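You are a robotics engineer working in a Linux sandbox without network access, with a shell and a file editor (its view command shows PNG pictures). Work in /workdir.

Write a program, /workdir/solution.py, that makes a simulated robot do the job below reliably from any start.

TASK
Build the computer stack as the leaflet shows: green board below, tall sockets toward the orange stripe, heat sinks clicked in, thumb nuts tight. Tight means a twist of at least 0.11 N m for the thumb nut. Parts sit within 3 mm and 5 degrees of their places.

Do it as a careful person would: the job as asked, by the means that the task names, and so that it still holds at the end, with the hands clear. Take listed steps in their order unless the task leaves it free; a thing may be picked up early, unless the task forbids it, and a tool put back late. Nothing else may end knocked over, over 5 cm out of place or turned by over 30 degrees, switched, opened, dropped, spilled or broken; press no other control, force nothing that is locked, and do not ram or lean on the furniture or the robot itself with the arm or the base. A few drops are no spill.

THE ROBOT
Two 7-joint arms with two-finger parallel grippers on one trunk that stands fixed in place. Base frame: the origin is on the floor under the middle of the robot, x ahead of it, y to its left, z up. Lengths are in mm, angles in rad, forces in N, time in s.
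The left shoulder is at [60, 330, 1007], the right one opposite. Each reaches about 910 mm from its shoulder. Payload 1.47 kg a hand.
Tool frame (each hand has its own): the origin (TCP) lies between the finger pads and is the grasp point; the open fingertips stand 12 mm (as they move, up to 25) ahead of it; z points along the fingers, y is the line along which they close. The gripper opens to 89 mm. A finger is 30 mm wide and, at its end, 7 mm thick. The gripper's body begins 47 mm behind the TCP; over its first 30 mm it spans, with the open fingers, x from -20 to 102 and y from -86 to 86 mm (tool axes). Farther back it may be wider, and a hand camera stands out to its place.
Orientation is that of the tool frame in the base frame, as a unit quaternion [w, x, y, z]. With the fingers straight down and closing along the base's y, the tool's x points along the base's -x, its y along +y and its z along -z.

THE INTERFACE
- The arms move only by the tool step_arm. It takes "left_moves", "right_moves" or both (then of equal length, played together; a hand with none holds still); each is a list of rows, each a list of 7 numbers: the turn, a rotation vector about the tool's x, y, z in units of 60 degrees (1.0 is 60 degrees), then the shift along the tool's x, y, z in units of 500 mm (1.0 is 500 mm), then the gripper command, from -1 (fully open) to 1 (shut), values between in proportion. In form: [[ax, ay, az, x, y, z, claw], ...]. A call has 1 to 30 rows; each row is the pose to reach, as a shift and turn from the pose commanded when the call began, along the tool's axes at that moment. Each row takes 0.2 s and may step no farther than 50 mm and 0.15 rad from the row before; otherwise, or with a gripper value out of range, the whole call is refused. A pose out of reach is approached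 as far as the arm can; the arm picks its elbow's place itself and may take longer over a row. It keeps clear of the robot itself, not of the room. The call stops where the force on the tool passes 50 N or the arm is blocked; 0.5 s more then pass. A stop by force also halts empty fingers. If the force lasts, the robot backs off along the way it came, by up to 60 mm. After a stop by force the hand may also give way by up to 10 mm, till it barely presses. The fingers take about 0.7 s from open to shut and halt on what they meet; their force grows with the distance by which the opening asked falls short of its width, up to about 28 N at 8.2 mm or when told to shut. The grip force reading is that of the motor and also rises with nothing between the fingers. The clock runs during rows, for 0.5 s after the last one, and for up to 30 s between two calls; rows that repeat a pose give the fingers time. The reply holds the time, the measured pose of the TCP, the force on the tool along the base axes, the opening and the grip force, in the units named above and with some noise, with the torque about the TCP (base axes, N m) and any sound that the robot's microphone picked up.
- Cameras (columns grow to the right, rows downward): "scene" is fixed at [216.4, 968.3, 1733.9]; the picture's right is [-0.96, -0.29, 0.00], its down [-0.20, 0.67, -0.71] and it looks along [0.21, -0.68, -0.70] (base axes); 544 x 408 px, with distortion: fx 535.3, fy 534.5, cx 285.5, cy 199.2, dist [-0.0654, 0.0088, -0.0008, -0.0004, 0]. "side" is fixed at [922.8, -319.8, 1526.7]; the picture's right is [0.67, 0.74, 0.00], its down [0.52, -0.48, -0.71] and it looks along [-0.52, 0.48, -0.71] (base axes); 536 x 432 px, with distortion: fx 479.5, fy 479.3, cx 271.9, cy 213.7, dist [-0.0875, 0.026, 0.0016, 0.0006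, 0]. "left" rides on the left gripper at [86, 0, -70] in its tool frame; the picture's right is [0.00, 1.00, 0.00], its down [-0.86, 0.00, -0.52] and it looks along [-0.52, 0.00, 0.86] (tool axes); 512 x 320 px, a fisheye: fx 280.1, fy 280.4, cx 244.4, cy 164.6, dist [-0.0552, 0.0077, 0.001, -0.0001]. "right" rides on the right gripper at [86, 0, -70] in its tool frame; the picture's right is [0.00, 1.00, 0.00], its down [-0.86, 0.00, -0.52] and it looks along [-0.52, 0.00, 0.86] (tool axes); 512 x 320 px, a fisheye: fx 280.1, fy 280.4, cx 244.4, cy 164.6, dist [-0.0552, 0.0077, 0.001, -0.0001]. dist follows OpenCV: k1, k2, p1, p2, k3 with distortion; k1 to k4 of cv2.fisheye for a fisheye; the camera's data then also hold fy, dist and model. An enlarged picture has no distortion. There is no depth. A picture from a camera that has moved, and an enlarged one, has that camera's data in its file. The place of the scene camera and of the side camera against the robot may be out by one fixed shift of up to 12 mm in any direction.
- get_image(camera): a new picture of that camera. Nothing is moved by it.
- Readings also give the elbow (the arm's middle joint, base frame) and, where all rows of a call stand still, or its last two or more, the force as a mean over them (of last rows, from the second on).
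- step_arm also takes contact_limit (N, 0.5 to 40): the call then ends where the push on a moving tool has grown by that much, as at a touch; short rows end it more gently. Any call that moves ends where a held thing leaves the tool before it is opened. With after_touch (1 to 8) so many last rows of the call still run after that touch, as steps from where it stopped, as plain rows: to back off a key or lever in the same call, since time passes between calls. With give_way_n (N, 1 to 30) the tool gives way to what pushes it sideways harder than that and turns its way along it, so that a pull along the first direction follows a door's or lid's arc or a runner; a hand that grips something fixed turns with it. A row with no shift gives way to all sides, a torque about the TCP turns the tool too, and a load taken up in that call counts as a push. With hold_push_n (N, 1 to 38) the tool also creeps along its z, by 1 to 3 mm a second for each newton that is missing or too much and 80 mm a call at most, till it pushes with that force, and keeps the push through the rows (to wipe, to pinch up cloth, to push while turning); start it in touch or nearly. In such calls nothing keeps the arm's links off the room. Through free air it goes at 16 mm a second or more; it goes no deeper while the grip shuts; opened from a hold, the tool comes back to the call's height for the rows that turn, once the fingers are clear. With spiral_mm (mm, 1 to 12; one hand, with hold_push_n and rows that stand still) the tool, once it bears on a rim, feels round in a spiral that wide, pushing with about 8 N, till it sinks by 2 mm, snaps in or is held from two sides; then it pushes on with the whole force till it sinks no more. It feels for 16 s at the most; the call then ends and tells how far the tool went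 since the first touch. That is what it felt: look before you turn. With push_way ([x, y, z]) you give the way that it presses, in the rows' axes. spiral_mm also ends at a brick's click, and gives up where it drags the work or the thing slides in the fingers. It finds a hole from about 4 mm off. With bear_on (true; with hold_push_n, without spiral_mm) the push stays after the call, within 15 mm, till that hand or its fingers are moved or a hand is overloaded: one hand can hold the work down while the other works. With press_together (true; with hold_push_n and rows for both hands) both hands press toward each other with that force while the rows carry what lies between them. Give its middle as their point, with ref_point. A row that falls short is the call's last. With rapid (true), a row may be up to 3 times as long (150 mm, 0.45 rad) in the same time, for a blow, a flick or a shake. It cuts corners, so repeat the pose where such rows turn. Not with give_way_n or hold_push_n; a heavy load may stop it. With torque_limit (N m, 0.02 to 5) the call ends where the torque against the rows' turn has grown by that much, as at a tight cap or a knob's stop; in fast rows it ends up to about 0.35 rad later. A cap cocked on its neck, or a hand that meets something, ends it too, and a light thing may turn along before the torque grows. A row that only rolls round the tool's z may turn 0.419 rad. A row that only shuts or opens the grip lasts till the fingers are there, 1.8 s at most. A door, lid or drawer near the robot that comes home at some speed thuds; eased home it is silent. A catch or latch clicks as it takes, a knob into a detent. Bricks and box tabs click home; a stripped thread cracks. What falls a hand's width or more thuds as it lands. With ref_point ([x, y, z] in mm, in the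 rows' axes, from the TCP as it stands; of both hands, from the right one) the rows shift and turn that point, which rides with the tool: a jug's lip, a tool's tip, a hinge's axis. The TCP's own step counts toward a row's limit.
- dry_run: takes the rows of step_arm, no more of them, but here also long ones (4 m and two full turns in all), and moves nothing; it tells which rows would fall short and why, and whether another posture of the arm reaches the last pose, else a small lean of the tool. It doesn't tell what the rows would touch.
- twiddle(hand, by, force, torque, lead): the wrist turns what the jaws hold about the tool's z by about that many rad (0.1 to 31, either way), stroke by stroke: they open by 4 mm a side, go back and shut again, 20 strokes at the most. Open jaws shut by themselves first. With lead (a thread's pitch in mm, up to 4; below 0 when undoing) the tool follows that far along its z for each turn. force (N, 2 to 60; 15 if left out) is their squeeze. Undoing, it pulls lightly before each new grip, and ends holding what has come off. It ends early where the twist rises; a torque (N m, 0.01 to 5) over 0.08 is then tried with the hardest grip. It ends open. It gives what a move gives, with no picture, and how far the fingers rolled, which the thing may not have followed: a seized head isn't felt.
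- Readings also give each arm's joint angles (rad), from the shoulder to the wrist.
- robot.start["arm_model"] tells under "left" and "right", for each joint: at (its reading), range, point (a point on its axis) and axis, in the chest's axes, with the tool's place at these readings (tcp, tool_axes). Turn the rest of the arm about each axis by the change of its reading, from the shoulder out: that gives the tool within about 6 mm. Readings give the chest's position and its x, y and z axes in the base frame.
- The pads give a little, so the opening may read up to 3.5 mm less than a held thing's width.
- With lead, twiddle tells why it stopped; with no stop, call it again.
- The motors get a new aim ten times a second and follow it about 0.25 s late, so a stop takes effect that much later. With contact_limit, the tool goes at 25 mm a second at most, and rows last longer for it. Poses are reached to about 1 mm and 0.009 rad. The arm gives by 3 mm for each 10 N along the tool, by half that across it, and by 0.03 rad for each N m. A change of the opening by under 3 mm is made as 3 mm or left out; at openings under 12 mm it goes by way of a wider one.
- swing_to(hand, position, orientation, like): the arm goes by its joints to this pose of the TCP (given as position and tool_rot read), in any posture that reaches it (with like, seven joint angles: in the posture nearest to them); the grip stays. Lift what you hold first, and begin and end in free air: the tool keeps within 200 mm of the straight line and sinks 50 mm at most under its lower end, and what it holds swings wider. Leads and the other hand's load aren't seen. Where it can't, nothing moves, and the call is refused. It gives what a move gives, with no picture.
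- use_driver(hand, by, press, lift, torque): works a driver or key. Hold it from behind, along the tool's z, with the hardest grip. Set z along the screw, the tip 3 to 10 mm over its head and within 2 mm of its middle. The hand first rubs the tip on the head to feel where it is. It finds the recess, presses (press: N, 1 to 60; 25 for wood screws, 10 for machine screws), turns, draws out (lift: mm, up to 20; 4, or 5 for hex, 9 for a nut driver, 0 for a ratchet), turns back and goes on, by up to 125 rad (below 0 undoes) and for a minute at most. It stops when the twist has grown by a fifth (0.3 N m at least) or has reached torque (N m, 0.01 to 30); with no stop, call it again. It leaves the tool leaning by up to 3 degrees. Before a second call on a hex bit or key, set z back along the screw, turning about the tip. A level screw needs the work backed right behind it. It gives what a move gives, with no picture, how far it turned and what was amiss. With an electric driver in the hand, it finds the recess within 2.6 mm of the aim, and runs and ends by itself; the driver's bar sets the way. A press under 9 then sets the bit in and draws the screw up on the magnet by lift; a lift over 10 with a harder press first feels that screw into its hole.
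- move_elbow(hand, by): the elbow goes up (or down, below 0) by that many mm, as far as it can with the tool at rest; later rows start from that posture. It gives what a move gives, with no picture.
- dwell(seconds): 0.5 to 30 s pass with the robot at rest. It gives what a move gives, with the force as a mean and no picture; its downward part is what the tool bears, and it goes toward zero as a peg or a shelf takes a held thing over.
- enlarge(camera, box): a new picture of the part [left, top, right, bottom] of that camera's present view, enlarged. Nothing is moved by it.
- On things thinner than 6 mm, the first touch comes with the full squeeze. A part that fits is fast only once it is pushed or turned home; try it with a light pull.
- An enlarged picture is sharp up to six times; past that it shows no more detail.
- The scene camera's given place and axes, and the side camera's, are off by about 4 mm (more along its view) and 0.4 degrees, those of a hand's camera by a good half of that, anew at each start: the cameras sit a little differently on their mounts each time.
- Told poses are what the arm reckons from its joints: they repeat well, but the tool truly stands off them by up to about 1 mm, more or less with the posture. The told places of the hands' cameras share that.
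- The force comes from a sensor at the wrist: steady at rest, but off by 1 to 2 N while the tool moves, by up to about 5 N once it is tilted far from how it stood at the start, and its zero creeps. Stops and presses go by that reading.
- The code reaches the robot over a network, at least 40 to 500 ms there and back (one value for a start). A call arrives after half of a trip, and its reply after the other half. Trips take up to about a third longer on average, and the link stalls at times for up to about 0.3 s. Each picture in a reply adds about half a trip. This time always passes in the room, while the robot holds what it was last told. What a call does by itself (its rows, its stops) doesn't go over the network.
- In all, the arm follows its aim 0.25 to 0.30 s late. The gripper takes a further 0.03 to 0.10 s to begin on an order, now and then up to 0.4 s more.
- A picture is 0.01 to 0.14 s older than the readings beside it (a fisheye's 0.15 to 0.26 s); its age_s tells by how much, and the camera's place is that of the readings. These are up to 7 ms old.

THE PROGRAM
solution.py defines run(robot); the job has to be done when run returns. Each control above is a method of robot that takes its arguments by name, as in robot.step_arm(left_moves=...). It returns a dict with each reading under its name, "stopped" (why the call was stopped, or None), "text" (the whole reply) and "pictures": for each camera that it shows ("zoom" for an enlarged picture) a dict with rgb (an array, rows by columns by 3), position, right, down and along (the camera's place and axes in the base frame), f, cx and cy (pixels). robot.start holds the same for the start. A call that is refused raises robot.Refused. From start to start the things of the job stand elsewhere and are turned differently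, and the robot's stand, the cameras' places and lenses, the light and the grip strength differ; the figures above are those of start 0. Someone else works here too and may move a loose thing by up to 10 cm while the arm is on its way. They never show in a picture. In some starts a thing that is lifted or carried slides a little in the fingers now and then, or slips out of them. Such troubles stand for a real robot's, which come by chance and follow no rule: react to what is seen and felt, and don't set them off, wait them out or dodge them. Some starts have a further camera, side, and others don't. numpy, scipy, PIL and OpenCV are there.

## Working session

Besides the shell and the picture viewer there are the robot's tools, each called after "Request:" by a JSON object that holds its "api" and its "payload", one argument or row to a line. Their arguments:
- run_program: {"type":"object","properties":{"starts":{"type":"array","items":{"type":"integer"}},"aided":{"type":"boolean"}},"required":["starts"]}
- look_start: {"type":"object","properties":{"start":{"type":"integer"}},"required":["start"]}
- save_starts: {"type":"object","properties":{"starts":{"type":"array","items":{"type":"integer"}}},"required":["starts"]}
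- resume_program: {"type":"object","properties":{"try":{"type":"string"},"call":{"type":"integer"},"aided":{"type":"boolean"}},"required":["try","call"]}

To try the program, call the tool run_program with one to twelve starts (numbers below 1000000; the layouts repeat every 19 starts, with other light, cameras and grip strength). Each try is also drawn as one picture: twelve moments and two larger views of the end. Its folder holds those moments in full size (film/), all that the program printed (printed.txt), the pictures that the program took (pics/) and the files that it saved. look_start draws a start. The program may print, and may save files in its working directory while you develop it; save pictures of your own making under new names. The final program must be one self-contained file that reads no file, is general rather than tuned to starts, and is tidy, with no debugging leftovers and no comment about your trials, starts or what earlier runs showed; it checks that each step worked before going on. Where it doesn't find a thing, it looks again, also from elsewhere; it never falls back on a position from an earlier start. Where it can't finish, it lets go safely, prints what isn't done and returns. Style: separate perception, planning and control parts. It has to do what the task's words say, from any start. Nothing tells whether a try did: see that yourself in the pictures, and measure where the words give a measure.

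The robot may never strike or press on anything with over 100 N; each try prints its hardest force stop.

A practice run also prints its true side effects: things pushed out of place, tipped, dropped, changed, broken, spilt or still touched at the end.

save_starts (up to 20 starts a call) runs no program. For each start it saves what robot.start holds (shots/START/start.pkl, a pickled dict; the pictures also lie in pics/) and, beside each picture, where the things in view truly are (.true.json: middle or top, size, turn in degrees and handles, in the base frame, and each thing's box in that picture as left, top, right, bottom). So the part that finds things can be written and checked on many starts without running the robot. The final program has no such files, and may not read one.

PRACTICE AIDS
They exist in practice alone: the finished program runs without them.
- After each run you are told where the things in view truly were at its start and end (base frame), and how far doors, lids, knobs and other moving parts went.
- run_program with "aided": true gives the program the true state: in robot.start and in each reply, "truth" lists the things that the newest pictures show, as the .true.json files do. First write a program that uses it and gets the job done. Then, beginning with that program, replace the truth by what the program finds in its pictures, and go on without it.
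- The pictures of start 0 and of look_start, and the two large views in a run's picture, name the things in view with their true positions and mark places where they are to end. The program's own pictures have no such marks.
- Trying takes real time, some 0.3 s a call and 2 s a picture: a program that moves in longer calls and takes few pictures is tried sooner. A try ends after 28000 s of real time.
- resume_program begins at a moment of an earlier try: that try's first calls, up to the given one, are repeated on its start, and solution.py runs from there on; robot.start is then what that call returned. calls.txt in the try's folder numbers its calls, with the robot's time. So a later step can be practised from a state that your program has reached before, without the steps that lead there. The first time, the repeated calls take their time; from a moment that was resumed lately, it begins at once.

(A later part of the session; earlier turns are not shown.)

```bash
    count = max(1, round(attitude.period * kind.shape.radius() / 3.5))
    return np.arange(count) * attitude.period / count


def resting(picture, kind, attitude, point, level, yaw=0.0):
    """The pose in which a thing at this level has its middle on the line of sight to a point."""
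    pose = flat_pose(0, 0, level, yaw) @ attitude.lie
    middle = apply(pose, kind.shape.middle())
    return shifted(pose, picture.drop(point, middle[2]) - middle)


def recognise(picture, scene, kind, spot):
    """The thing of this kind that a picture shows near a spot, if there is one."""
    hiders = [] if kind in STANDS else scene.solids(but=[t for t in scene.things if t.kind in STANDS])
    levels = [scene.bench] if kind in STANDS else scene.levels(spot)
    best, least = None, 0.5 if kind in STANDS else 0.65
    for attitude in kind.attitudes:
        guesses = [resting(picture, kind, attitude, spot, level) for level in levels]
        fit = match(picture, kind.shape, guesses, kind.spread, all_turns(kind, attitude), ON_LEVEL,
                    hiders, good=0.75)
        if fit.score > least and has_colour(picture, kind, fit.pose):
            best, least = Thing(kind, attitude, fit.pose), fit.score
        if least > 0.85:
            break
    return best


def recognise_stack(picture, scene, spot, heights):
    """The pose of the base, if a picture shows the stack near a spot."""
    attitude, shape = BASE_PLATE.attitudes[0], scene.stack_shape()
    guesses = [resting(picture, BASE_PLATE, attitude, spot, height) for height in heights]
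    fit = match(picture, shape, guesses, BASE_PLATE.spread, all_turns(BASE_PLATE, attitude),
                (3.0, 4.0, 0.002, 0.05), good=0.55)
    for pose in (fit.pose, turned(fit.pose, (0, 0, np.pi))):
        if fit.score > 0.45 and (scene.fitted or has_colour(picture, BASE_PLATE, pose)):
            return pose
    return None


def measure(picture, scene, thing, radius):
    """The pose of a thing from near by; None if it is no longer about where it was."""
    kind, attitude, hiders = thing.kind, thing.attitude, scene.solids(but=[thing])
    turns = np.linspace(-0.15, 0.15, 7) if attitude.period else (0.0,)
    fit = match(picture, kind.shape, [thing.pose], radius, turns, UNSURE, hiders)
    if fit.score < 0.65 or not has_colour(picture, kind, fit.pose):
        return None
    frame = fit.pose @ inverse(attitude.lie)
    level = min(scene.levels(frame[:3, 3]), key=lambda height: abs(height - frame[2, 3]))
    if abs(level - frame[2, 3]) > 3.5 or tilt_of(frame) > 0.06:
        return fit.pose
    guess = resting(picture, kind, attitude, apply(fit.pose, kind.shape.middle()), level, yaw_of(frame))
    return fit_pose([picture], kind.shape, guess, ON_LEVEL, hiders, reach=1.5).pose


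def measure_base(picture, scene, radius):
    """The pose of the base from near by, from its own edges; None if it is no longer there."""
    fit = match(picture, scene.stack_shape(), [scene.base], radius, np.linspace(-0.1, 0.1, 7), ON_LEVEL)
    if fit.score < 0.5:
        return None
    hiders = [(step.kind.shape, fit.pose @ make_pose(step.seat)) for step in scene.fitted]
    pose = fit_pose([picture], BASE, fit.pose, ON_LEVEL, hiders, reach=1.2).pose
    return flat_pose(*pose[:2, 3], scene.bench, yaw_of(pose))


def measure_held(picture, shape, expected):
    """The pose of a part in the fingers; None if it is not there."""
    fit = match(picture, shape, [expected], 2.0, (0.0,), (1.0, 0.02, 0.02, 0.02))
    if fit.score > 0.75 and gap(fit.pose, expected)[0] < 0.8:
        return fit.pose
    guesses = [raised(expected, -sunk) for sunk in (0, 3, 6, 9)]
    slid = match(picture, shape, guesses, 8.0, np.linspace(-0.1, 0.1, 5), (3.0, 3.0, 0.1, 0.05))
    return slid.pose if slid.score > 0.6 else None


def height_over_seat(picture, scene, step):
    """How far a part stands over its seat; None if it is not on its way in, or is askew."""
    seat, shape = scene.seat(step), step.kind.shape
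    guesses = [raised(seat, height) for height in np.arange(0, step.mouth - step.seat[2], 4.0)]
    others = [(BASE, scene.base)] + [(s.kind.shape, scene.seat(s)) for s in scene.fitted if s is not step]
    fit = match(picture, shape, guesses, 3.0, (0.0,), UNSURE, others, good=0.75)
    if fit.score < 0.6 or flat_distance(fit.pose, seat) > 3 or tilt_of(fit.pose) > 0.07:
        return None
    return fit.pose[2, 3] - seat[2, 3]


E
python3 - <<'E'
s=open('/workdir/src/d_finding.py').read()
if not s.endswith('\n\n\n'): s=s.rstrip('\n')+'\n\n\n'
open('/workdir/src/d_finding.py','w').write(s)
s=open('/workdir/src/e_planning.py').read().rstrip('\n')+'''


def grasp_pose(grip, heading, lean):
    """The tool in the frame of a resting part, with the fingers' lowest corner at the grip's height."""
    tool = tool_down(*grip.tip, heading, lean) @ make_pose((0, 0, -fingertip(grip.width)))
    return raised(tool, FINGER_WIDTH / 2 * abs(np.sin(lean)))


def lowest(body, tool):
    """The height of the lowest point of the shapes that ride on the tool."""
    return min(apply(tool @ pose, shape.edges[:, 0])[:, 2].min() for shape, pose in body)


@dataclass
class Transfer:
    """A way to take a part and bring it to a goal; `hold` is the tool in the part's frame."""
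    cost: float
    model: ArmModel
    thing: Thing
    grip: Grip
    hold: np.ndarray
    goal: np.ndarray
    attitude: Attitude = None


class Planner:
    LEANS = (0.0, 0.2, 0.35, 0.5, -0.2, -0.35)
    TRAVEL_HEIGHT = 105.0

    def __init__(self, scene):
        self.scene = scene

    @staticmethod
    def strain(model, tool):
        """The cost of a pose to an arm; infinite if it is out of reach."""
        spare = min(model.spare_reach(tool), model.spare_reach(raised(tool, 100)))
        roll, lean = abs(model.roll(tool)), np.arccos(-tool[2, 2].clip(-1, 1))
        if spare < 4 or roll > 2.55 or lean > 1.0:
            return np.inf
        return max(0, 40 - spare) / 15 + max(0, roll - 1.8) * 2 + 0.1 * roll + 8 * lean

    def crowding(self, tool, grip, but=()):
        """The cost of what stands round the hand, open and shut; infinite if it is in the way."""
        cost = 0.0
        for opening in (grip.width + grip.play, grip.width):
            hand = hand_shape(opening)
            room = lowest([(hand, np.eye(4))], tool) - self.scene.bench
            for shape, pose in self.scene.solids(but):
                room = min(room, clearance((hand, tool), (shape, pose)))
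            if room < 0.8:
                return np.inf
            cost = max(cost, (8 - room) / 4)
        return cost

    def cheapest(self, transfers, taken=False):
        """The transfer that is best once the room for the hand is counted in."""
        best, known = None, {}
        for transfer in sorted(transfers, key=lambda t: t.cost):
            if transfer.cost >= (best.cost if best else np.inf):
                break
            for pose in [transfer.goal] + ([] if taken else [transfer.thing.pose]):
                tool = pose @ transfer.hold
                key = (transfer.thing, transfer.grip, tuple(tool.round(2).flat))
                if key not in known:
                    known[key] = self.crowding(tool, transfer.grip, [transfer.thing])
                transfer.cost += known[key]
            if transfer.cost < (best.cost if best else np.inf):
                best = transfer
        return best

    def grasps(self, thing, models, leans):
        """The grasps in reach; all arms but the first cost a change of hands."""
        for (change, model), grip, lean in itertools.product(enumerate(models), thing.attitude.grips, leans):
            for heading in grip.headings:
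                hold = inverse(thing.attitude.lie) @ grasp_pose(grip, heading, lean)
                cost = self.strain(model, thing.pose @ hold) + grip.cost + 1.5 * change
                if cost < np.inf:
                    yield Transfer(cost, model, thing, grip, hold, None)

    def deliveries(self, grasp, goals):
        """A grasp with each of the goals, given as (pose, cost, attitude)."""
        start = grasp.model.roll(grasp.thing.pose @ grasp.hold)
        for goal, cost, attitude in goals:
            tool = goal @ grasp.hold
            cost += grasp.cost + self.strain(grasp.model, tool) + 0.1 * abs(grasp.model.roll(tool) - start)
            yield replace(grasp, cost=cost, goal=goal, attitude=attitude)

    def seats(self, step):
        return [(self.scene.seat(step) @ flat_pose(0, 0, 0, turn), 0.0, None)
                for turn in step.kind.like_turns()]

    def fitting(self, step, models):
        """The best way to bring a part straight to the step's seat, if there is one."""
        seats = self.seats(step)
        for leans in (self.LEANS[:1], self.LEANS[1:]):
            options = [option for thing in self.scene.of_kind(step.kind) if not thing.attitude.quarter_turns
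                       for grasp in self.grasps(thing, models, leans) if grasp.grip.for_fitting
                       for option in self.deliveries(grasp, seats)]
            best = self.cheapest(options)
            if best:
                return best
        return None

    def redirect(self, transfer, goals):
        """The best of the goals for a part that is in the hand already."""
        return self.cheapest(self.deliveries(replace(transfer, cost=0.0), goals), taken=True)

    def route(self, model, tool, joints, target, body):
        """Up, across and down, with a detour away from the leaflet where that is in the way."""
        scene = self.scene
        start, end = (raised(pose, max(0, scene.bench + self.TRAVEL_HEIGHT - lowest(body, pose)))
                      for pose in (tool, target))
        if scene.leaflet is None:
            return [start, end, target]
        away, ways = unit(scene.leaflet[:3, 2] * (1, 1, 0)), []
        for first, second in ((0, 0), (0, 70), (70, 0), (70, 70), (140, 140)):
            corners = [start, shifted(start, first * away), shifted(end, second * away), end]
            poses = model.path(corners[1], joints, corners[2], 30.0)
            room = min(clearance((shape, pose @ where), (LEAFLET, scene.leaflet))
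                       for pose in poses for shape, where in body)
            ways.append((room, corners + [target]))
            if room >= 15:
                break
        return max(ways, key=lambda way: way[0])[1]

    def calibration_views(self, model):
        """Poses round the base from which the camera sees it from unlike sides and distances."""
        middle = self.scene.base[:3, 3]
        outward = np.arctan2(*(middle - model.shoulder)[1::-1])
        grip, views = Grip((0, 0, 0), (), FULL_OPENING, 0), []
        for heading, ahead, aside, height, lean in (
                (2.2, 0, 0, 125, 0), (1.1, 0, 60, 130, 0.35), (0, 0, 0, 125, 0),
                (-0.5, 40, 0, 230, 0), (-1.1, 20, -60, 150, -0.25), (-2.2, 0, 0, 125, 0)):
            for lift in (0, 40, 80):
                spot = apply(flat_pose(*middle, outward + heading), (ahead, aside, height + lift))
                tool = tool_down(*spot, outward + heading, lean)
                if self.strain(model, tool) + self.crowding(tool, grip) < np.inf:
                    views.append(tool)
                    break
        return views


def vantages(side, height):
    """Poses from which a hand's camera overlooks the room in front of the robot."""
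    sign = 1 if side == "left" else -1
    return [tool_down(x, sign * y, height, sign * heading) for x, y, heading in (
        (480, 200, 1.57), (480, -120, -1.57), (600, 30, 0.0), (660, 200, 0.9),
        (400, 50, 0.7), (560, -60, -0.8), (500, 380, 1.2))]


def parking(side, height):
    sign = 1 if side == "left" else -1
    return tool_down(330, sign * 450, height, sign * np.pi / 2)


'''
open('/workdir/src/e_planning.py','w').write(s)
s=open('/workdir/src/a_geometry.py').read().replace('import dataclass, field','import dataclass, field, replace').replace('import itertools\n','import functools\nimport itertools\n')
open('/workdir/src/a_geometry.py','w').write(s)
s=open('/workdir/src/b_parts.py').read().replace('def hand_shape(opening):','@functools.lru_cache(maxsize=64)\ndef hand_shape(opening):').rstrip('\n')+'\n\n\n'
open('/workdir/src/b_parts.py','w').write(s)
E
cat > src/f_control.py <<'E'
# ======================================================================================
# Control: one arm with its gripper and camera
# ======================================================================================

class Trouble(Exception):
    """A step did not work."""


class Arm:
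    def __init__(self, robot, side):
        self.robot, self.side = robot, side
        self.claw = -1.0
        self.load = None    # the held part's shape, and its pose in the tool frame
        self.heard = []
        self.read(robot.start)
        self.model = ArmModel(robot.start, side)
        self.lens = Picture(robot.start["pictures"][side])
        self.camera = inverse(self.tool) @ self.lens.told
        self.mount = np.eye(4)
        self.calibrated = False

    def read(self, reply):
        w, x, y, z = reply[f"{self.side}_tool_rot"]
        self.tool = make_pose(reply[f"{self.side}_position"],
                              Rotation.from_quat([x, y, z, w]).as_rotvec())
        self.opening = reply[f"{self.side}_width"]
        self.force = np.array(reply[f"{self.side}_ft_force"])
        self.joints = np.array(reply[f"{self.side}_joint angles"])
        if reply.get("heard"):
            self.heard.append(str(reply["heard"]))
        return reply

    def play(self, poses, **options):
        """Runs through poses given in the base frame; tells why it stopped, if it did."""
        steps = [inverse(self.tool) @ pose for pose in poses]
        rows = [[*(turn_of(step) / (np.pi / 3)), *(step[:3, 3] / 500), self.claw] for step in steps]
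        moves = {f"{self.side}_moves": np.array(rows).tolist()}
        return self.read(self.robot.step_arm(**moves, **options))["stopped"]

    def move(self, target, stride=35.0, **options):
        """Goes in a straight line, turning the way that the wrist allows."""
        for _ in range(6):
            poses = self.model.path(self.tool, self.joints, target, stride)
            if len(poses) <= 18:
                return self.play(poses + ([] if options else [target]), **options)
            stop = self.play(poses[:18], **options)
            if stop:
                return stop
        return "the arm does not get there"

    def go(self, target, stride=35.0):
        """A move through free air, which has to arrive."""
        for allowed in ((1.0, 0.02), (3.0, 0.03), (5.0, 0.05)):
            if np.less(gap(self.tool, target), allowed).all():
                return
            stop = self.move(target, stride)
            if stop:
                raise Trouble(stop)
        if gap(self.tool, target)[0] > 5:
            raise Trouble("the arm does not get there")

    def settle(self, target, points=((0, 0, 0),), tolerance=0.3, tries=7):
        """Corrects the pose until these points of the tool are in place, seen from above.

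        The joints ignore very small steps, so each correction goes up a little and comes back.
        """
        for attempt in range(tries):
            error = apply(self.tool, points) - apply(target, points)
            if np.linalg.norm(error[:, :2], axis=1).max() < tolerance + 0.05 * attempt:
                if np.abs(error[:, 2]).max() < 1:
                    return
            stop = self.play([raised(target, 3)] * 2 + [target] * 2)
            if stop:
                raise Trouble(stop)

    def lower(self, target, limit, stride=2.0):
        """Goes to a pose, or till it touches something; tells whether it touched."""
        return bool(self.move(target, stride, contact_limit=limit))

    def open_to(self, opening):
        self.load = None
        self.claw = float(np.clip(1 - 2 * opening / FULL_OPENING, -1, 1))
        self.play([self.tool] * 2)

    def shut(self):
        self.claw = 1.0
        self.play([self.tool] * 3)

    def twiddle(self, **arguments):
        reply = self.read(self.robot.twiddle(hand=self.side, **arguments))
        self.claw = float(np.clip(1 - 2 * self.opening / FULL_OPENING, -1, 1))
        return reply

    def body(self):
        """The shapes that ride on the tool."""
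        return [(hand_shape(round(self.opening)), np.eye(4))] + ([self.load] if self.load else [])

    def picture(self, data, with_load):
        body = self.body() if with_load else self.body()[:1]
        return Picture(data, self.mount, [(shape, self.tool @ pose) for shape, pose in body])

    def look(self):
        return self.picture(self.robot.get_image(camera=self.side)["pictures"][self.side], True)

    def look_at(self, points, with_load=True):
        """An enlarged picture that holds these points, as far as they are in view."""
        pixels = self.lens.project(points, self.tool @ self.camera @ self.mount)
        size = np.array([self.lens.width, self.lens.height])
        low = np.clip(np.floor(pixels.min(axis=0)), 0, size - 40)
        high = np.clip(np.ceil(pixels.max(axis=0)), low + 40, size)
        reply = self.robot.enlarge(camera=self.side, box=[int(v) for v in (*low, *high)])
        return self.picture(reply["pictures"]["zoom"], with_load)


E
cat > src/g_job.py <<'E'
# ======================================================================================
# Control: getting about and looking round
# ======================================================================================

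BENCH_GUESSES = (740.0, 715.0, 765.0, 690.0, 790.0)
VANTAGE_HEIGHT = 320.0


class Crew:
    """Both arms, of which one is at work over the bench while the other is parked."""

    def __init__(self, robot):
        self.arm, self.idle = Arm(robot, "left"), Arm(robot, "right")
        self.scene = Scene(BENCH_GUESSES[0])
        self.planner = Planner(self.scene)

    def travel(self, target):
        arm = self.arm
        for pose in self.planner.route(arm.model, arm.tool, arm.joints, target, arm.body()):
            arm.go(pose)

    def park(self):
        self.travel(parking(self.arm.side, self.scene.bench + VANTAGE_HEIGHT))

    def change_hands(self):
        self.park()
        self.arm, self.idle = self.idle, self.arm

    def overviews(self):
        """Goes from one vantage to the next for as long as the caller wants more."""
        scene = self.scene
        scene.overviews = []
        for vantage in vantages(self.arm.side, scene.bench + VANTAGE_HEIGHT):
            self.travel(vantage)
            scene.overviews.append(Overview(self.arm.look(), scene.bench))
            yield scene.overviews[-1]

    def close_up(self, kind, spot):
        reach = kind.spread + kind.shape.radius()
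        return self.arm.look_at(spot + np.pad(ring(reach, 8), ((0, 0), (0, 1))))

    def find_stack(self, view, heights):
        scene = self.scene
        known = [] if scene.leaflet is None else [(LEAFLET, scene.leaflet)]
        marks = [step.kind for step in scene.fitted if step.kind.shape is BOARD][-1:] + [BASE_PLATE]
        for spot in (spot for kind in marks for spot in view.spots(kind, 3, known)):
            pose = recognise_stack(self.close_up(BASE_PLATE, spot), scene, spot, heights)
            if pose is not None:
                return pose
        return None

    def find_all(self, view, kind, count):
        """Looks closer at the likely spots of a view till so many things of a kind are known."""
        scene = self.scene
        stands = [thing for thing in scene.things if thing.kind in STANDS]
        known = scene.solids(but=() if kind is HEAT_SINK else stands)
        wanted = count - len(scene.of_kind(kind))
        marks = STANDS.get(kind, (kind,))
        for spot in (spot for mark in marks for spot in view.spots(mark, wanted + 2, known)):
            if len(scene.of_kind(kind)) >= count:
                return
            thing = recognise(self.close_up(kind, spot), scene, kind, spot)
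            if thing and all(flat_distance(thing.pose, t.pose) > 10 for t in scene.of_kind(kind)):
                scene.things.append(thing)

    def first_look(self):
        """Finds the leaflet and the base, and with the base the height of the bench."""
        scene = self.scene
        for view in self.overviews():
            sheet = find_leaflet(scene.overviews)
            scene.leaflet = sheet.pose if sheet.score > 0.01 else None
            if scene.base is None:
                scene.base = self.find_stack(view, BENCH_GUESSES)
            if scene.base is not None and len(scene.overviews) >= 3:
                scene.bench = scene.base[2, 3]
                return
        raise Trouble("the base is nowhere to be seen")

    def refind_stack(self):
        for view in self.overviews():
            pose = self.find_stack(view, [self.scene.bench])
            if pose is not None:
                centre = view.picture.drop(pose[:3, 3], self.scene.bench)
                self.scene.base = flat_pose(*centre, yaw_of(pose))
                return
        raise Trouble("the stack is nowhere to be seen")

    def survey(self, steps):
        """Finds the stands and the parts that these steps need."""
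        scene = self.scene
        scene.things = []
        counts = Counter(step.kind for step in steps)
        order = [kind for kind in (GREEN_BOARD, PURPLE_BOARD, THUMB_NUT, BRASS_SLEEVE, HEAT_SINK)
                 if counts[kind]]
        for view in self.overviews():
            for kind in STANDS:
                self.find_all(view, kind, 1)
            for kind in order:
                self.find_all(view, kind, counts[kind])
            if all(len(scene.of_kind(kind)) >= counts[kind] for kind in order):
                return

    def sight_base(self, radius=6.0):
        """Measures the base from where the hand is; tells whether it is still about there."""
        scene = self.scene
        picture = self.arm.look_at(apply(scene.base, BASE.corners(radius)))
        pose = measure_base(picture, scene, radius)
        if pose is not None:
            scene.base = pose
        return pose is not None

    def calibrate(self):
        """Finds how the hand's camera sits on its mount, from views of the base all round."""
        arm, scene = self.arm, self.scene
        for _ in range(3):
            pictures = []
            for view in self.planner.calibration_views(arm.model):
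                self.travel(view)
                pictures.append(arm.look_at(apply(scene.base, BASE.corners(10))))
            fit = fit_mount(pictures, scene)
            if fit.score > 0.5:
                arm.mount, arm.calibrated = arm.mount @ fit.mount, True
                scene.bench = fit.pose[2, 3]
                scene.base = flat_pose(*fit.pose[:3, 3], yaw_of(fit.pose))
                return
            self.refind_stack()
        raise Trouble("the views of the base do not agree")


# ======================================================================================
# Control: taking and fitting the parts
# ======================================================================================

HOVER = 45.0
THREAD_PITCH, NUT_TORQUE = 0.8, 0.15
THREAD_START = 6.8      # a nut that has taken its stud is nearer to its seat than this


class Builder(Crew):

    def take(self, transfer):
        """Picks a part up; it is then the arm's load."""
        arm, scene, thing, grip = self.arm, self.scene, transfer.thing, transfer.grip
        shape = thing.kind.shape
        arm.open_to(grip.width + grip.play)
        self.travel(raised(thing.pose @ transfer.hold, HOVER))
        pose = measure(arm.look_at(apply(thing.pose, shape.corners(10))), scene, thing, 10.0)
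        if pose is None:
            raise Trouble(f"the {thing.kind.name} is not where it was")
        thing.pose = pose
        tool = pose @ transfer.hold
        arm.go(raised(tool, HOVER))
        if arm.lower(tool, 5, stride=10):
            raise Trouble(f"the fingers met something on the way to the {thing.kind.name}")
        arm.settle(tool, tolerance=0.5)
        arm.shut()
        if abs(arm.opening - grip.width) > 2.5:
            raise Trouble(f"the fingers did not close on the {thing.kind.name}")
        picture = arm.look_at(apply(pose, shape.corners(3)))
        pose = fit_pose([picture], shape, pose, ON_LEVEL, scene.solids(but=[thing]), reach=1.5).pose
        scene.things.remove(thing)
        arm.load = (shape, inverse(arm.tool) @ pose)
        arm.go(raised(arm.tool, 16), stride=4)

    def check_load(self, grip):
        """Measures how the part sits in the fingers now; gives the tool in the part's frame."""
        arm = self.arm
        shape, held = arm.load
        pose = None
        if abs(arm.opening - grip.width) < 4:
            picture = arm.look_at(apply(arm.tool @ held, shape.corners(8)), with_load=False)
            pose = measure_held(picture, shape, arm.tool @ held)
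        if pose is None:
            raise Trouble("the part is no longer in the fingers")
        arm.load = (shape, inverse(arm.tool) @ pose)
        return inverse(arm.load[1])

    def sight_seat(self, step, goal):
        """The goal as it shows from here; None if the stack is no longer there."""
        scene, before = self.scene, self.scene.base
        if not self.sight_base():
            return None
        goal = scene.base @ inverse(before) @ goal
        if step.kind is HEAT_SINK:
            board = scene.base @ flat_pose(0, 0, step.seat[2] - DIE_TOP)
            picture = self.arm.look_at(apply(board, BOARD.corners(3)))
            found = fit_pose([picture], BOARD, board, ON_LEVEL, [(BASE, scene.base)], reach=1.5).pose
            goal = flat_pose(*found[:3, 3], yaw_of(found)) @ inverse(board) @ goal
        return goal

    def insert(self, step, transfer):
        """Brings the held part into its mouth and down as far as it goes lightly."""
        arm, depth = self.arm, step.mouth - step.seat[2]
        goal = transfer.goal
        points = [(0, 0, 0)] if not step.kind.attitudes[0].period else step.kind.shape.corners()[::2]
        for _ in range(4):
            self.travel(raised(goal, depth + 20) @ inverse(arm.load[1]))
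            hold = self.check_load(transfer.grip)
            goal = self.sight_seat(step, goal)
            if goal is None:
                self.refind_stack()
                goal = self.redirect(transfer, self.planner.seats(step)).goal
                continue
            arm.go(raised(goal, depth + 8) @ hold, stride=10)
            arm.lower(raised(goal, depth + 2) @ hold, 6)
            arm.settle(raised(goal, depth + 2) @ hold, apply(arm.load[1], points))
            arm.lower(raised(goal, -2) @ hold, 6)
            if self.load_height(goal) > entered_below(step):
                arm.play([arm.tool] * 3, hold_push_n=8, spiral_mm=3, push_way=list(-arm.tool[2, :3]))
            if self.load_height(goal) < entered_below(step):
                return goal
        raise Trouble(f"the {step.name} does not go in")

    def load_height(self, goal):
        return (self.arm.tool @ self.arm.load[1])[2, 3] - goal[2, 3]

    def redirect(self, transfer, goals):
        transfer = self.planner.redirect(replace(transfer, hold=inverse(self.arm.load[1])), goals)
        if transfer is None:
            raise Trouble("the part cannot be brought there as it is held")
        return transfer

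    def let_go(self, grip):
        self.arm.open_to(grip.width + grip.play)
        self.arm.go(raised(self.arm.tool, HOVER), stride=15)

    def seen_height(self, step):
        seat = self.scene.seat(step)
        corners = step.kind.shape.corners(4)
        picture = self.arm.look_at(apply(seat, np.concatenate([corners, corners + (0, 0, 10)])))
        return height_over_seat(picture, self.scene, step)

    def click(self, step, goal):
        """Presses a heat sink home with the shut fingers."""
        arm = self.arm
        top = tool_down(*goal[:2, 3], goal[2, 3] + SINK_HEIGHT + fingertip(0), yaw_of(arm.tool))
        arm.go(raised(top, 20))
        arm.shut()
        arm.settle(raised(top, 6), tolerance=0.8)
        arm.heard.clear()
        arm.lower(raised(top, -2), 4)
        for force in (28, 36):
            arm.play([arm.tool] * 8, hold_push_n=force)
            if arm.heard:
                break
        arm.move(raised(arm.tool, 30), stride=10)
        arm.open_to(SINK_WIDTH + 10)
        arm.go(raised(top, HOVER))

    def tighten(self, step):
        """Turns the nut between the fingers down its stud till it is tight."""
        arm = self.arm
        hold = inverse(arm.load[1])
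        arm.load = None
        for _ in range(8):
            reply = arm.twiddle(by=12.5, lead=THREAD_PITCH, torque=NUT_TORQUE)
            if "torque asked" in (reply["stopped"] or ""):
                return
            if reply["stopped"]:
                raise Trouble(reply["stopped"])
            nut = arm.tool @ inverse(hold)
            picture = arm.look_at(apply(nut, NUT.corners(5)))
            fit = match(picture, NUT, [nut], 3.0, (0.0,), ON_LEVEL)
            if fit.score < 0.6:
                raise Trouble("the nut is not between the fingers")
            arm.settle(tool_down(*fit.pose[:2, 3], arm.tool[2, 3], yaw_of(arm.tool)), tolerance=0.4)
        raise Trouble("the nut does not get tight")

    def fit_part(self, step):
        transfer = self.planner.fitting(step, [self.arm.model, self.idle.model])
        if transfer is None:
            raise Trouble(f"no {step.kind.name} can be brought to its seat")
        if transfer.model is not self.arm.model:
            self.change_hands()
        if not self.arm.calibrated:
            self.calibrate()
        self.take(transfer)
        goal = self.insert(step, transfer)
        if step.kind is THUMB_NUT:
            self.tighten(step)
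        self.let_go(transfer.grip)
        if step.kind is HEAT_SINK:
            self.seen_height(step)
            self.click(step, goal)
        height = self.seen_height(step)
        if height is None or height > 2.5:
            raise Trouble(f"the {step.name} is not on its seat")

    def build(self, steps):
        self.arm, self.idle = self.idle, self.arm
        self.change_hands()
        self.first_look()
        self.calibrate()
        self.survey(steps)
        for index, step in enumerate(steps):
            for _ in range(3):
                try:
                    self.fit_part(step)
                    break
                except Trouble as trouble:
                    print(f"{step.name}: {trouble}")
                    if self.arm.load and self.arm.opening > 5:
                        raise
                    self.arm.load = None
                    self.arm.go(raised(self.arm.tool, HOVER))
                    self.arm.open_to(FULL_OPENING)
                    self.survey(steps[index:])
            else:
                raise Trouble(f"the {step.name} could not be fitted")
            self.scene.fitted.append(step)


def entered_below(step):
    """The height over its seat under which a part is in its mouth for sure."""
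    if step.kind is THUMB_NUT:
        return THREAD_START
    return 2.9 if step.kind is HEAT_SINK else step.mouth - step.seat[2] - 5


def run(robot):
    builder, steps = Builder(robot), leaflet_steps()
    try:
        builder.build(steps)
    except (Trouble, robot.Refused) as trouble:
        left = [step.name for step in steps if step not in builder.scene.fitted]
        print(f"Stopped: {trouble}. Not done: {', '.join(left)}.")
    builder.park()
E
python3 - <<'E'
s=open('/workdir/src/a_geometry.py').read().replace('import itertools\n','import itertools\nfrom collections import Counter\n')
open('/workdir/src/a_geometry.py','w').write(s)
s=open('/workdir/src/d_scene.py').read().rstrip('\n')+'''


def fit_mount(pictures, scene):
    """The pose of the base and the camera's correction that bring all the views to agree."""
    seen = [match(picture, scene.stack_shape(), [scene.base], 12.0, np.linspace(-0.06, 0.06, 5), UNSURE)
            for picture in pictures]
    pictures = [picture for picture, fit in zip(pictures, seen) if fit.score > 0.45]
    poses = [fit.pose for fit in seen if fit.score > 0.45]
    if len(pictures) < 4:
        return Fit(scene.base, 0.0)
    fit = Fit(flat_pose(*np.mean(poses, axis=0)[:3, 3], yaw_of(np.mean(poses, axis=0))), 0.0, np.eye(4))
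    for reach in (6.0, 2.0):
        hiders = [(step.kind.shape, fit.pose @ make_pose(step.seat)) for step in scene.fitted]
        step = fit_pose(pictures, BASE, fit.pose, (3.0, 3.0, 0.001, 0.03), hiders, reach, (3.0, 0.006))
        fit = Fit(step.pose, step.score, fit.mount @ step.mount)
        for picture in pictures:
            picture.pose = picture.pose @ step.mount
    return fit


'''
open('/workdir/src/d_scene.py','w').write(s)
E
cat > dev/debug.py <<'E'


# ---------------- development only ----------------
import traceback, time as _time, pickle as _pickle
np.set_printoptions(precision=2,suppress=True,linewidth=200)
_T=open('trace.txt','w'); _S={'n':0,'t':0,'depth':0}
def pp(pose): return '%s%s'%(pose[:3,3],np.degrees(Rotation.from_matrix(pose[:3,:3]).as_euler('xyz')))
def TR(*a): print('%4d %6.1f'%(_S['n'],_S['t']),*a,file=_T,flush=True)
class _Robot:
    def __init__(s,r): s._r=r; s.start=r.start; s.Refused=r.Refused
    def __getattr__(s,k):
        def f(**a):
            r=getattr(s._r,k)(**a); _S['n']+=1; _S['t']=r.get('t',_S['t'])
            side=a.get('hand') or ('left' if 'left_moves' in a else 'right' if 'right_moves' in a else None)
            if side:
                o={x:(np.round(y,2).tolist() if x=='push_way' else y) for x,y in a.items() if not x.endswith('_moves') and x!='hand'}
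                ex={x:y for x,y in r.items() if not x.startswith(('left_','right_','chest','stopped')) and x not in('text','truth','pictures','t')}
                TR('   ' if (o or ex or r['stopped']) else '   .',side[0],k[:4],len(a.get(side+'_moves',())),o or '',np.array(r[side+'_position']),'F',np.array(r[side+'_ft_force']),'w',r[side+'_width'],'q7 %.1f'%r[side+'_joint angles'][6],(r['stopped'] or '').replace('the force on the tool changed by as much as was asked','TOUCH').split('; the commanded')[0],ex or '')
            return r
        return f
def _name(x):
    for k in('BASE','BOARD','SINK','SLEEVE','NUT','HOLDER','REST'):
        if globals()[k] is x: return k
    return 'STACK'
def _wrapfit(name):
    g=globals()[name]
    def f(pic,shape,guess,*a,**k):
        _S['depth']+=1; t0=_time.process_time()
        try: r=g(pic,shape,guess,*a,**k)
        finally: _S['depth']-=1
        if not _S['depth']:
            g0=guess[0] if isinstance(guess,list) else guess
            TR('  ',name,_name(shape),'%.2f'%r.score,pp(r.pose),'d',r.pose[:3,3]-g0[:3,3],pp(r.mount) if isinstance(pic,list) and len(pic)>1 else '','%.1fs'%(_time.process_time()-t0))
        return r
    globals()[name]=f
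_wrapfit('match'); _wrapfit('fit_pose')
def _wrapm(cls,name,show=lambda s,a,r:''):
    if not hasattr(cls,name): return
    g=getattr(cls,name)
    def f(s,*a,**k):
        TR('>',name,*[getattr(x,'name','') for x in a])
        try: r=g(s,*a,**k)
        except Trouble as e: TR('!!',name,e); raise
        x=show(s,a,r)
        if x: TR('<',name,x)
        return r
    setattr(cls,name,f)
def _tr(s,a,r): return 'None' if r is None else '%s cost %.1f tip %s at %s -> %s'%('L' if r.model.shoulder[1]>0 else 'R',r.cost,r.grip.tip,pp(r.thing.pose@r.hold),pp(r.goal@r.hold))
for _n in('fitting','relay','redirect'): _wrapm(Planner,_n,_tr)
for _n in('first_look','refind_stack','calibrate','fit_part','take','insert','click','tighten','set_down','recover','change_hands','push_down'): _wrapm(Builder,_n)
_wrapm(Builder,'survey',lambda s,a,r:'; '.join('%s/%d %s'%(t.kind.name,t.attitude.quarter_turns,t.pose[:3,3].round()) for t in s.scene.things))
_wrapm(Builder,'check_load',lambda s,a,r:pp(s.arm.load[1]))
_wrapm(Builder,'seen_height',lambda s,a,r:str(r))
_lh=Builder.load_height
def _load_height(s,goal):
    TR('   load in goal',pp(inverse(goal)@s.arm.tool@s.arm.load[1])); return _lh(s,goal)
Builder.load_height=_load_height
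_run=run
def run(robot):
    try: _run(_Robot(robot))
    except Exception:
        TR(traceback.format_exc()); print(traceback.format_exc()[-600:])
    print('t',_S['t'],'calls',_S['n'])
E
cat > dev/build.sh <<'E'
#!/bin/sh
# build.sh [final]
cd /workdir
if [ "$1" = final ]; then cat src/*.py > solution.py; else cat src/*.py dev/debug.py $1 > solution.py; fi
python3 -c "compile(open('solution.py').read(),'s','exec')"
E
chmod +x dev/build.sh; dev/build.sh
cat > /tmp/a.py <<'E'
exec(open('/workdir/dev/sv.py').read())
import time
KM={'green circuit board':GREEN_BOARD,'purple circuit board':PURPLE_BOARD,'brass sleeve':BRASS_SLEEVE,'thumb nut':THUMB_NUT,'heat sink':HEAT_SINK,'board rest':BOARD_REST,'peg holder':PEG_HOLDER}
for s in range(19):
    _,T=survey_set(s); st=pickle.load(open(f'/workdir/shots/{s}/start.pkl','rb'))
    sc=Scene(740.); P=Planner(sc); M=[ArmModel(st,'left'),ArmModel(st,'right')]
    for t in T:
        if t['name'] in KM: k=KM[t['name']]; sc.things.append(Thing(k,k.attitudes[0],tpose(t)))
        elif 'base' in t['name']: sc.base=tpose(t)
        elif 'leaflet' in t['name']: sc.leaflet=tpose(t)@flat_pose(0,-96.5,0)@make_pose(turn=(LEAFLET_SLOPE,0,0))
    out=[]; t0=time.time(); nv=[len(P.calibration_views(m)) for m in M]
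    for step in leaflet_steps():
        r=P.fitting(step,M)
        if r is None: out.append('NONE  '); th=(sc.of_kind(step.kind)+[None])[0]
        else:
            th=r.thing; lean=np.arccos(-r.hold[2,2].clip(-1,1)); out.append('%s%.1f%s'%('L' if r.model.shoulder[1]>0 else 'R',r.cost,'/%.0f'%np.degrees(lean) if lean>.01 else '  '))
            if r.model is not M[0]: M.reverse()
        if th: sc.things.remove(th)
        sc.fitted.append(step)
    print('%2d'%s,nv,*out,'%.1fs'%(time.time()-t0))
E
python3 /tmp/a.py
```

```text
 0 [6, 6] L0.6   L1.5   L1.2   L1.2   L1.2   L1.2   L0.4   L1.6   L1.1   L0.1   L0.1   L0.9   1.5s
 1 [6, 6] L0.5   L1.7   L1.2   L1.2   L1.3   R2.7   R0.1   R3.3   R1.1   R0.1   R0.1   R0.9   1.3s
 2 [6, 6] L0.5   L1.6   L1.2   L1.2   L1.2   L1.2   L0.3   L1.5   L1.1   L0.1   L0.1   L0.9   1.5s
 3 [6, 6] L0.5   L1.6   L1.2   L1.2   L1.2   L1.2   L0.3   L1.6   L1.1   L0.1   L0.2   L0.8   1.6s
 4 [5, 5] L0.5   R3.2   R1.2   R1.2   R1.2   R1.2   L3.1   L6.7/11 L1.1   L1.7   L0.7   L0.9   1.5s
 5 [6, 6] L0.7   L1.7   L1.2   L1.2   L1.2   L1.2   L0.5   L1.7   L1.1   L0.2   L0.1   L0.8   1.6s
 6 [6, 6] L0.8   L1.7   L1.2   L1.2   L1.2   L1.2   L0.5   L1.7   L1.1   L0.2   L0.1   L0.9   1.5s
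 7 [6, 6] L0.4   L1.5   L1.2   L1.2   L1.2   L1.2   L0.3   L1.5   L1.1   L0.1   L0.1   L0.8   1.5s
 8 [6, 6] L0.7   L1.5   L1.2   L1.2   L1.2   L1.2   L0.4   L1.5   L1.1   L0.1   L0.1   L0.9   1.5s
 9 [6, 1] L5.5/11 L5.1/11 L1.2   L1.2   L1.2   L1.2   NONE   L7.8/20 L1.1   L0.0   L0.1   L0.9   1.4s
10 [6, 6] L0.5   L1.7   L1.2   L1.2   L1.2   L1.2   L0.3   L2.2   L1.1   L0.2   L0.2   L0.9   1.8s
11 [6, 6] L0.9   L1.6   L1.2   L1.2   L1.2   L1.2   L0.6   L1.7   L1.1   L0.1   L0.2   L0.8   1.6s
12 [6, 6] L1.0   R3.1   R1.2   R1.2   R1.2   R1.2   L2.3   R3.8   R1.1   R0.1   R0.1   R0.9   1.5s
13 [6, 6] L0.5   L1.7   L1.2   L1.2   L1.2   L1.2   L0.3   R3.1   R1.1   R0.0   R0.0   R0.8   1.5s
14 [6, 6] L0.7   L1.7   L1.2   L1.2   L1.2   L1.2   L0.5   L1.7   L1.1   L0.3   L0.2   L0.8   1.6s
15 [6, 5] L0.6   L1.5   L1.2   L1.2   L1.2   L1.2   L0.4   L1.6   L1.1   L0.1   L0.1   L0.9   1.5s
16 [6, 6] L0.4   L1.6   L1.2   L1.2   L1.2   L1.2   L0.3   L1.7   L1.1   L0.1   L0.2   L0.9   1.6s
17 [6, 6] L1.1   L1.7   L1.2   L1.2   L1.2   L1.2   L0.7   R3.0   R1.1   R0.1   R0.0   R0.9   1.6s
18 [6, 5] L1.6   L1.5   L1.2   L1.2   L1.2   L1.2   L1.0   L1.5   L1.1   L0.1   L0.1   L0.9   1.6s
```

Request:
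{"api": "run_program", "payload": {
  "starts": [0]
}}

```text
start 0: the program ran to its end; ended at 1249 s after 434 calls; force stops 0; side effects: none; picture: runs/012_start0/film.png
truly, at the start (base frame, mm): stack base middle [432.0, 106.0, 772.0], turned 138.0 degrees; green circuit board middle [387.0, 251.0, 765.0], turned -92.0 degrees; purple circuit board middle [487.0, 248.0, 765.0], turned -92.0 degrees; brass sleeve middle [304.0, -46.0, 763.0], turned -80.0 degrees; brass sleeve middle [347.0, -38.0, 763.0], turned -80.0 degrees; brass sleeve middle [390.0, -31.0, 763.0], turned -80.0 degrees; brass sleeve middle [434.0, -23.0, 763.0], turned -80.0 degrees; heat sink middle [512.0, -11.0, 748.0], turned 131.0 degrees; heat sink middle [638.0, 115.0, 748.0], turned -76.0 degrees; thumb nut middle [311.0, -91.0, 760.0], turned 100.0 degrees; thumb nut middle [355.0, -84.0, 760.0], turned 100.0 degrees; thumb nut middle [398.0, -76.0, 760.0], turned 100.0 degrees; thumb nut middle [442.0, -69.0, 760.0], turned 100.0 degrees; board rest middle [437.0, 250.0, 748.0], turned -92.0 degrees; peg holder middle [373.0, -57.0, 748.0], turned -80.0 degrees; stack leaflet middle [796.0, 158.0, 873.0], turned -97.0 degrees
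truly, at the end (base frame, mm): stack base middle [432.0, 106.0, 772.0], turned 136.0 degrees; green circuit board middle [433.0, 106.0, 770.0], turned 136.0 degrees; purple circuit board middle [432.0, 105.0, 801.0], turned 136.0 degrees; brass sleeve middle [388.0, 116.0, 779.0], turned -65.0 degrees; brass sleeve middle [444.0, 61.0, 779.0], turned -65.0 degrees; brass sleeve middle [478.0, 96.0, 779.0], turned -65.0 degrees; brass sleeve middle [421.0, 150.0, 779.0], turned -64.0 degrees; heat sink middle [433.0, 106.0, 773.0], turned 136.0 degrees; heat sink middle [433.0, 105.0, 805.0], turned -44.0 degrees; thumb nut middle [421.0, 150.0, 807.0], turned 113.0 degrees; thumb nut middle [443.0, 61.0, 807.0], turned 72.0 degrees; thumb nut middle [477.0, 96.0, 807.0], turned 89.0 degrees; thumb nut middle [387.0, 116.0, 807.0], turned 142.0 degrees; folded orange t-shirt middle [395.0, 445.0, 771.0], turned -89.0 degrees; folded orange t-shirt middle [405.0, 450.0, 750.0], turned -91.0 degrees; board rest middle [437.0, 250.0, 748.0], turned -92.0 degrees
t 1248.9 calls 434
```

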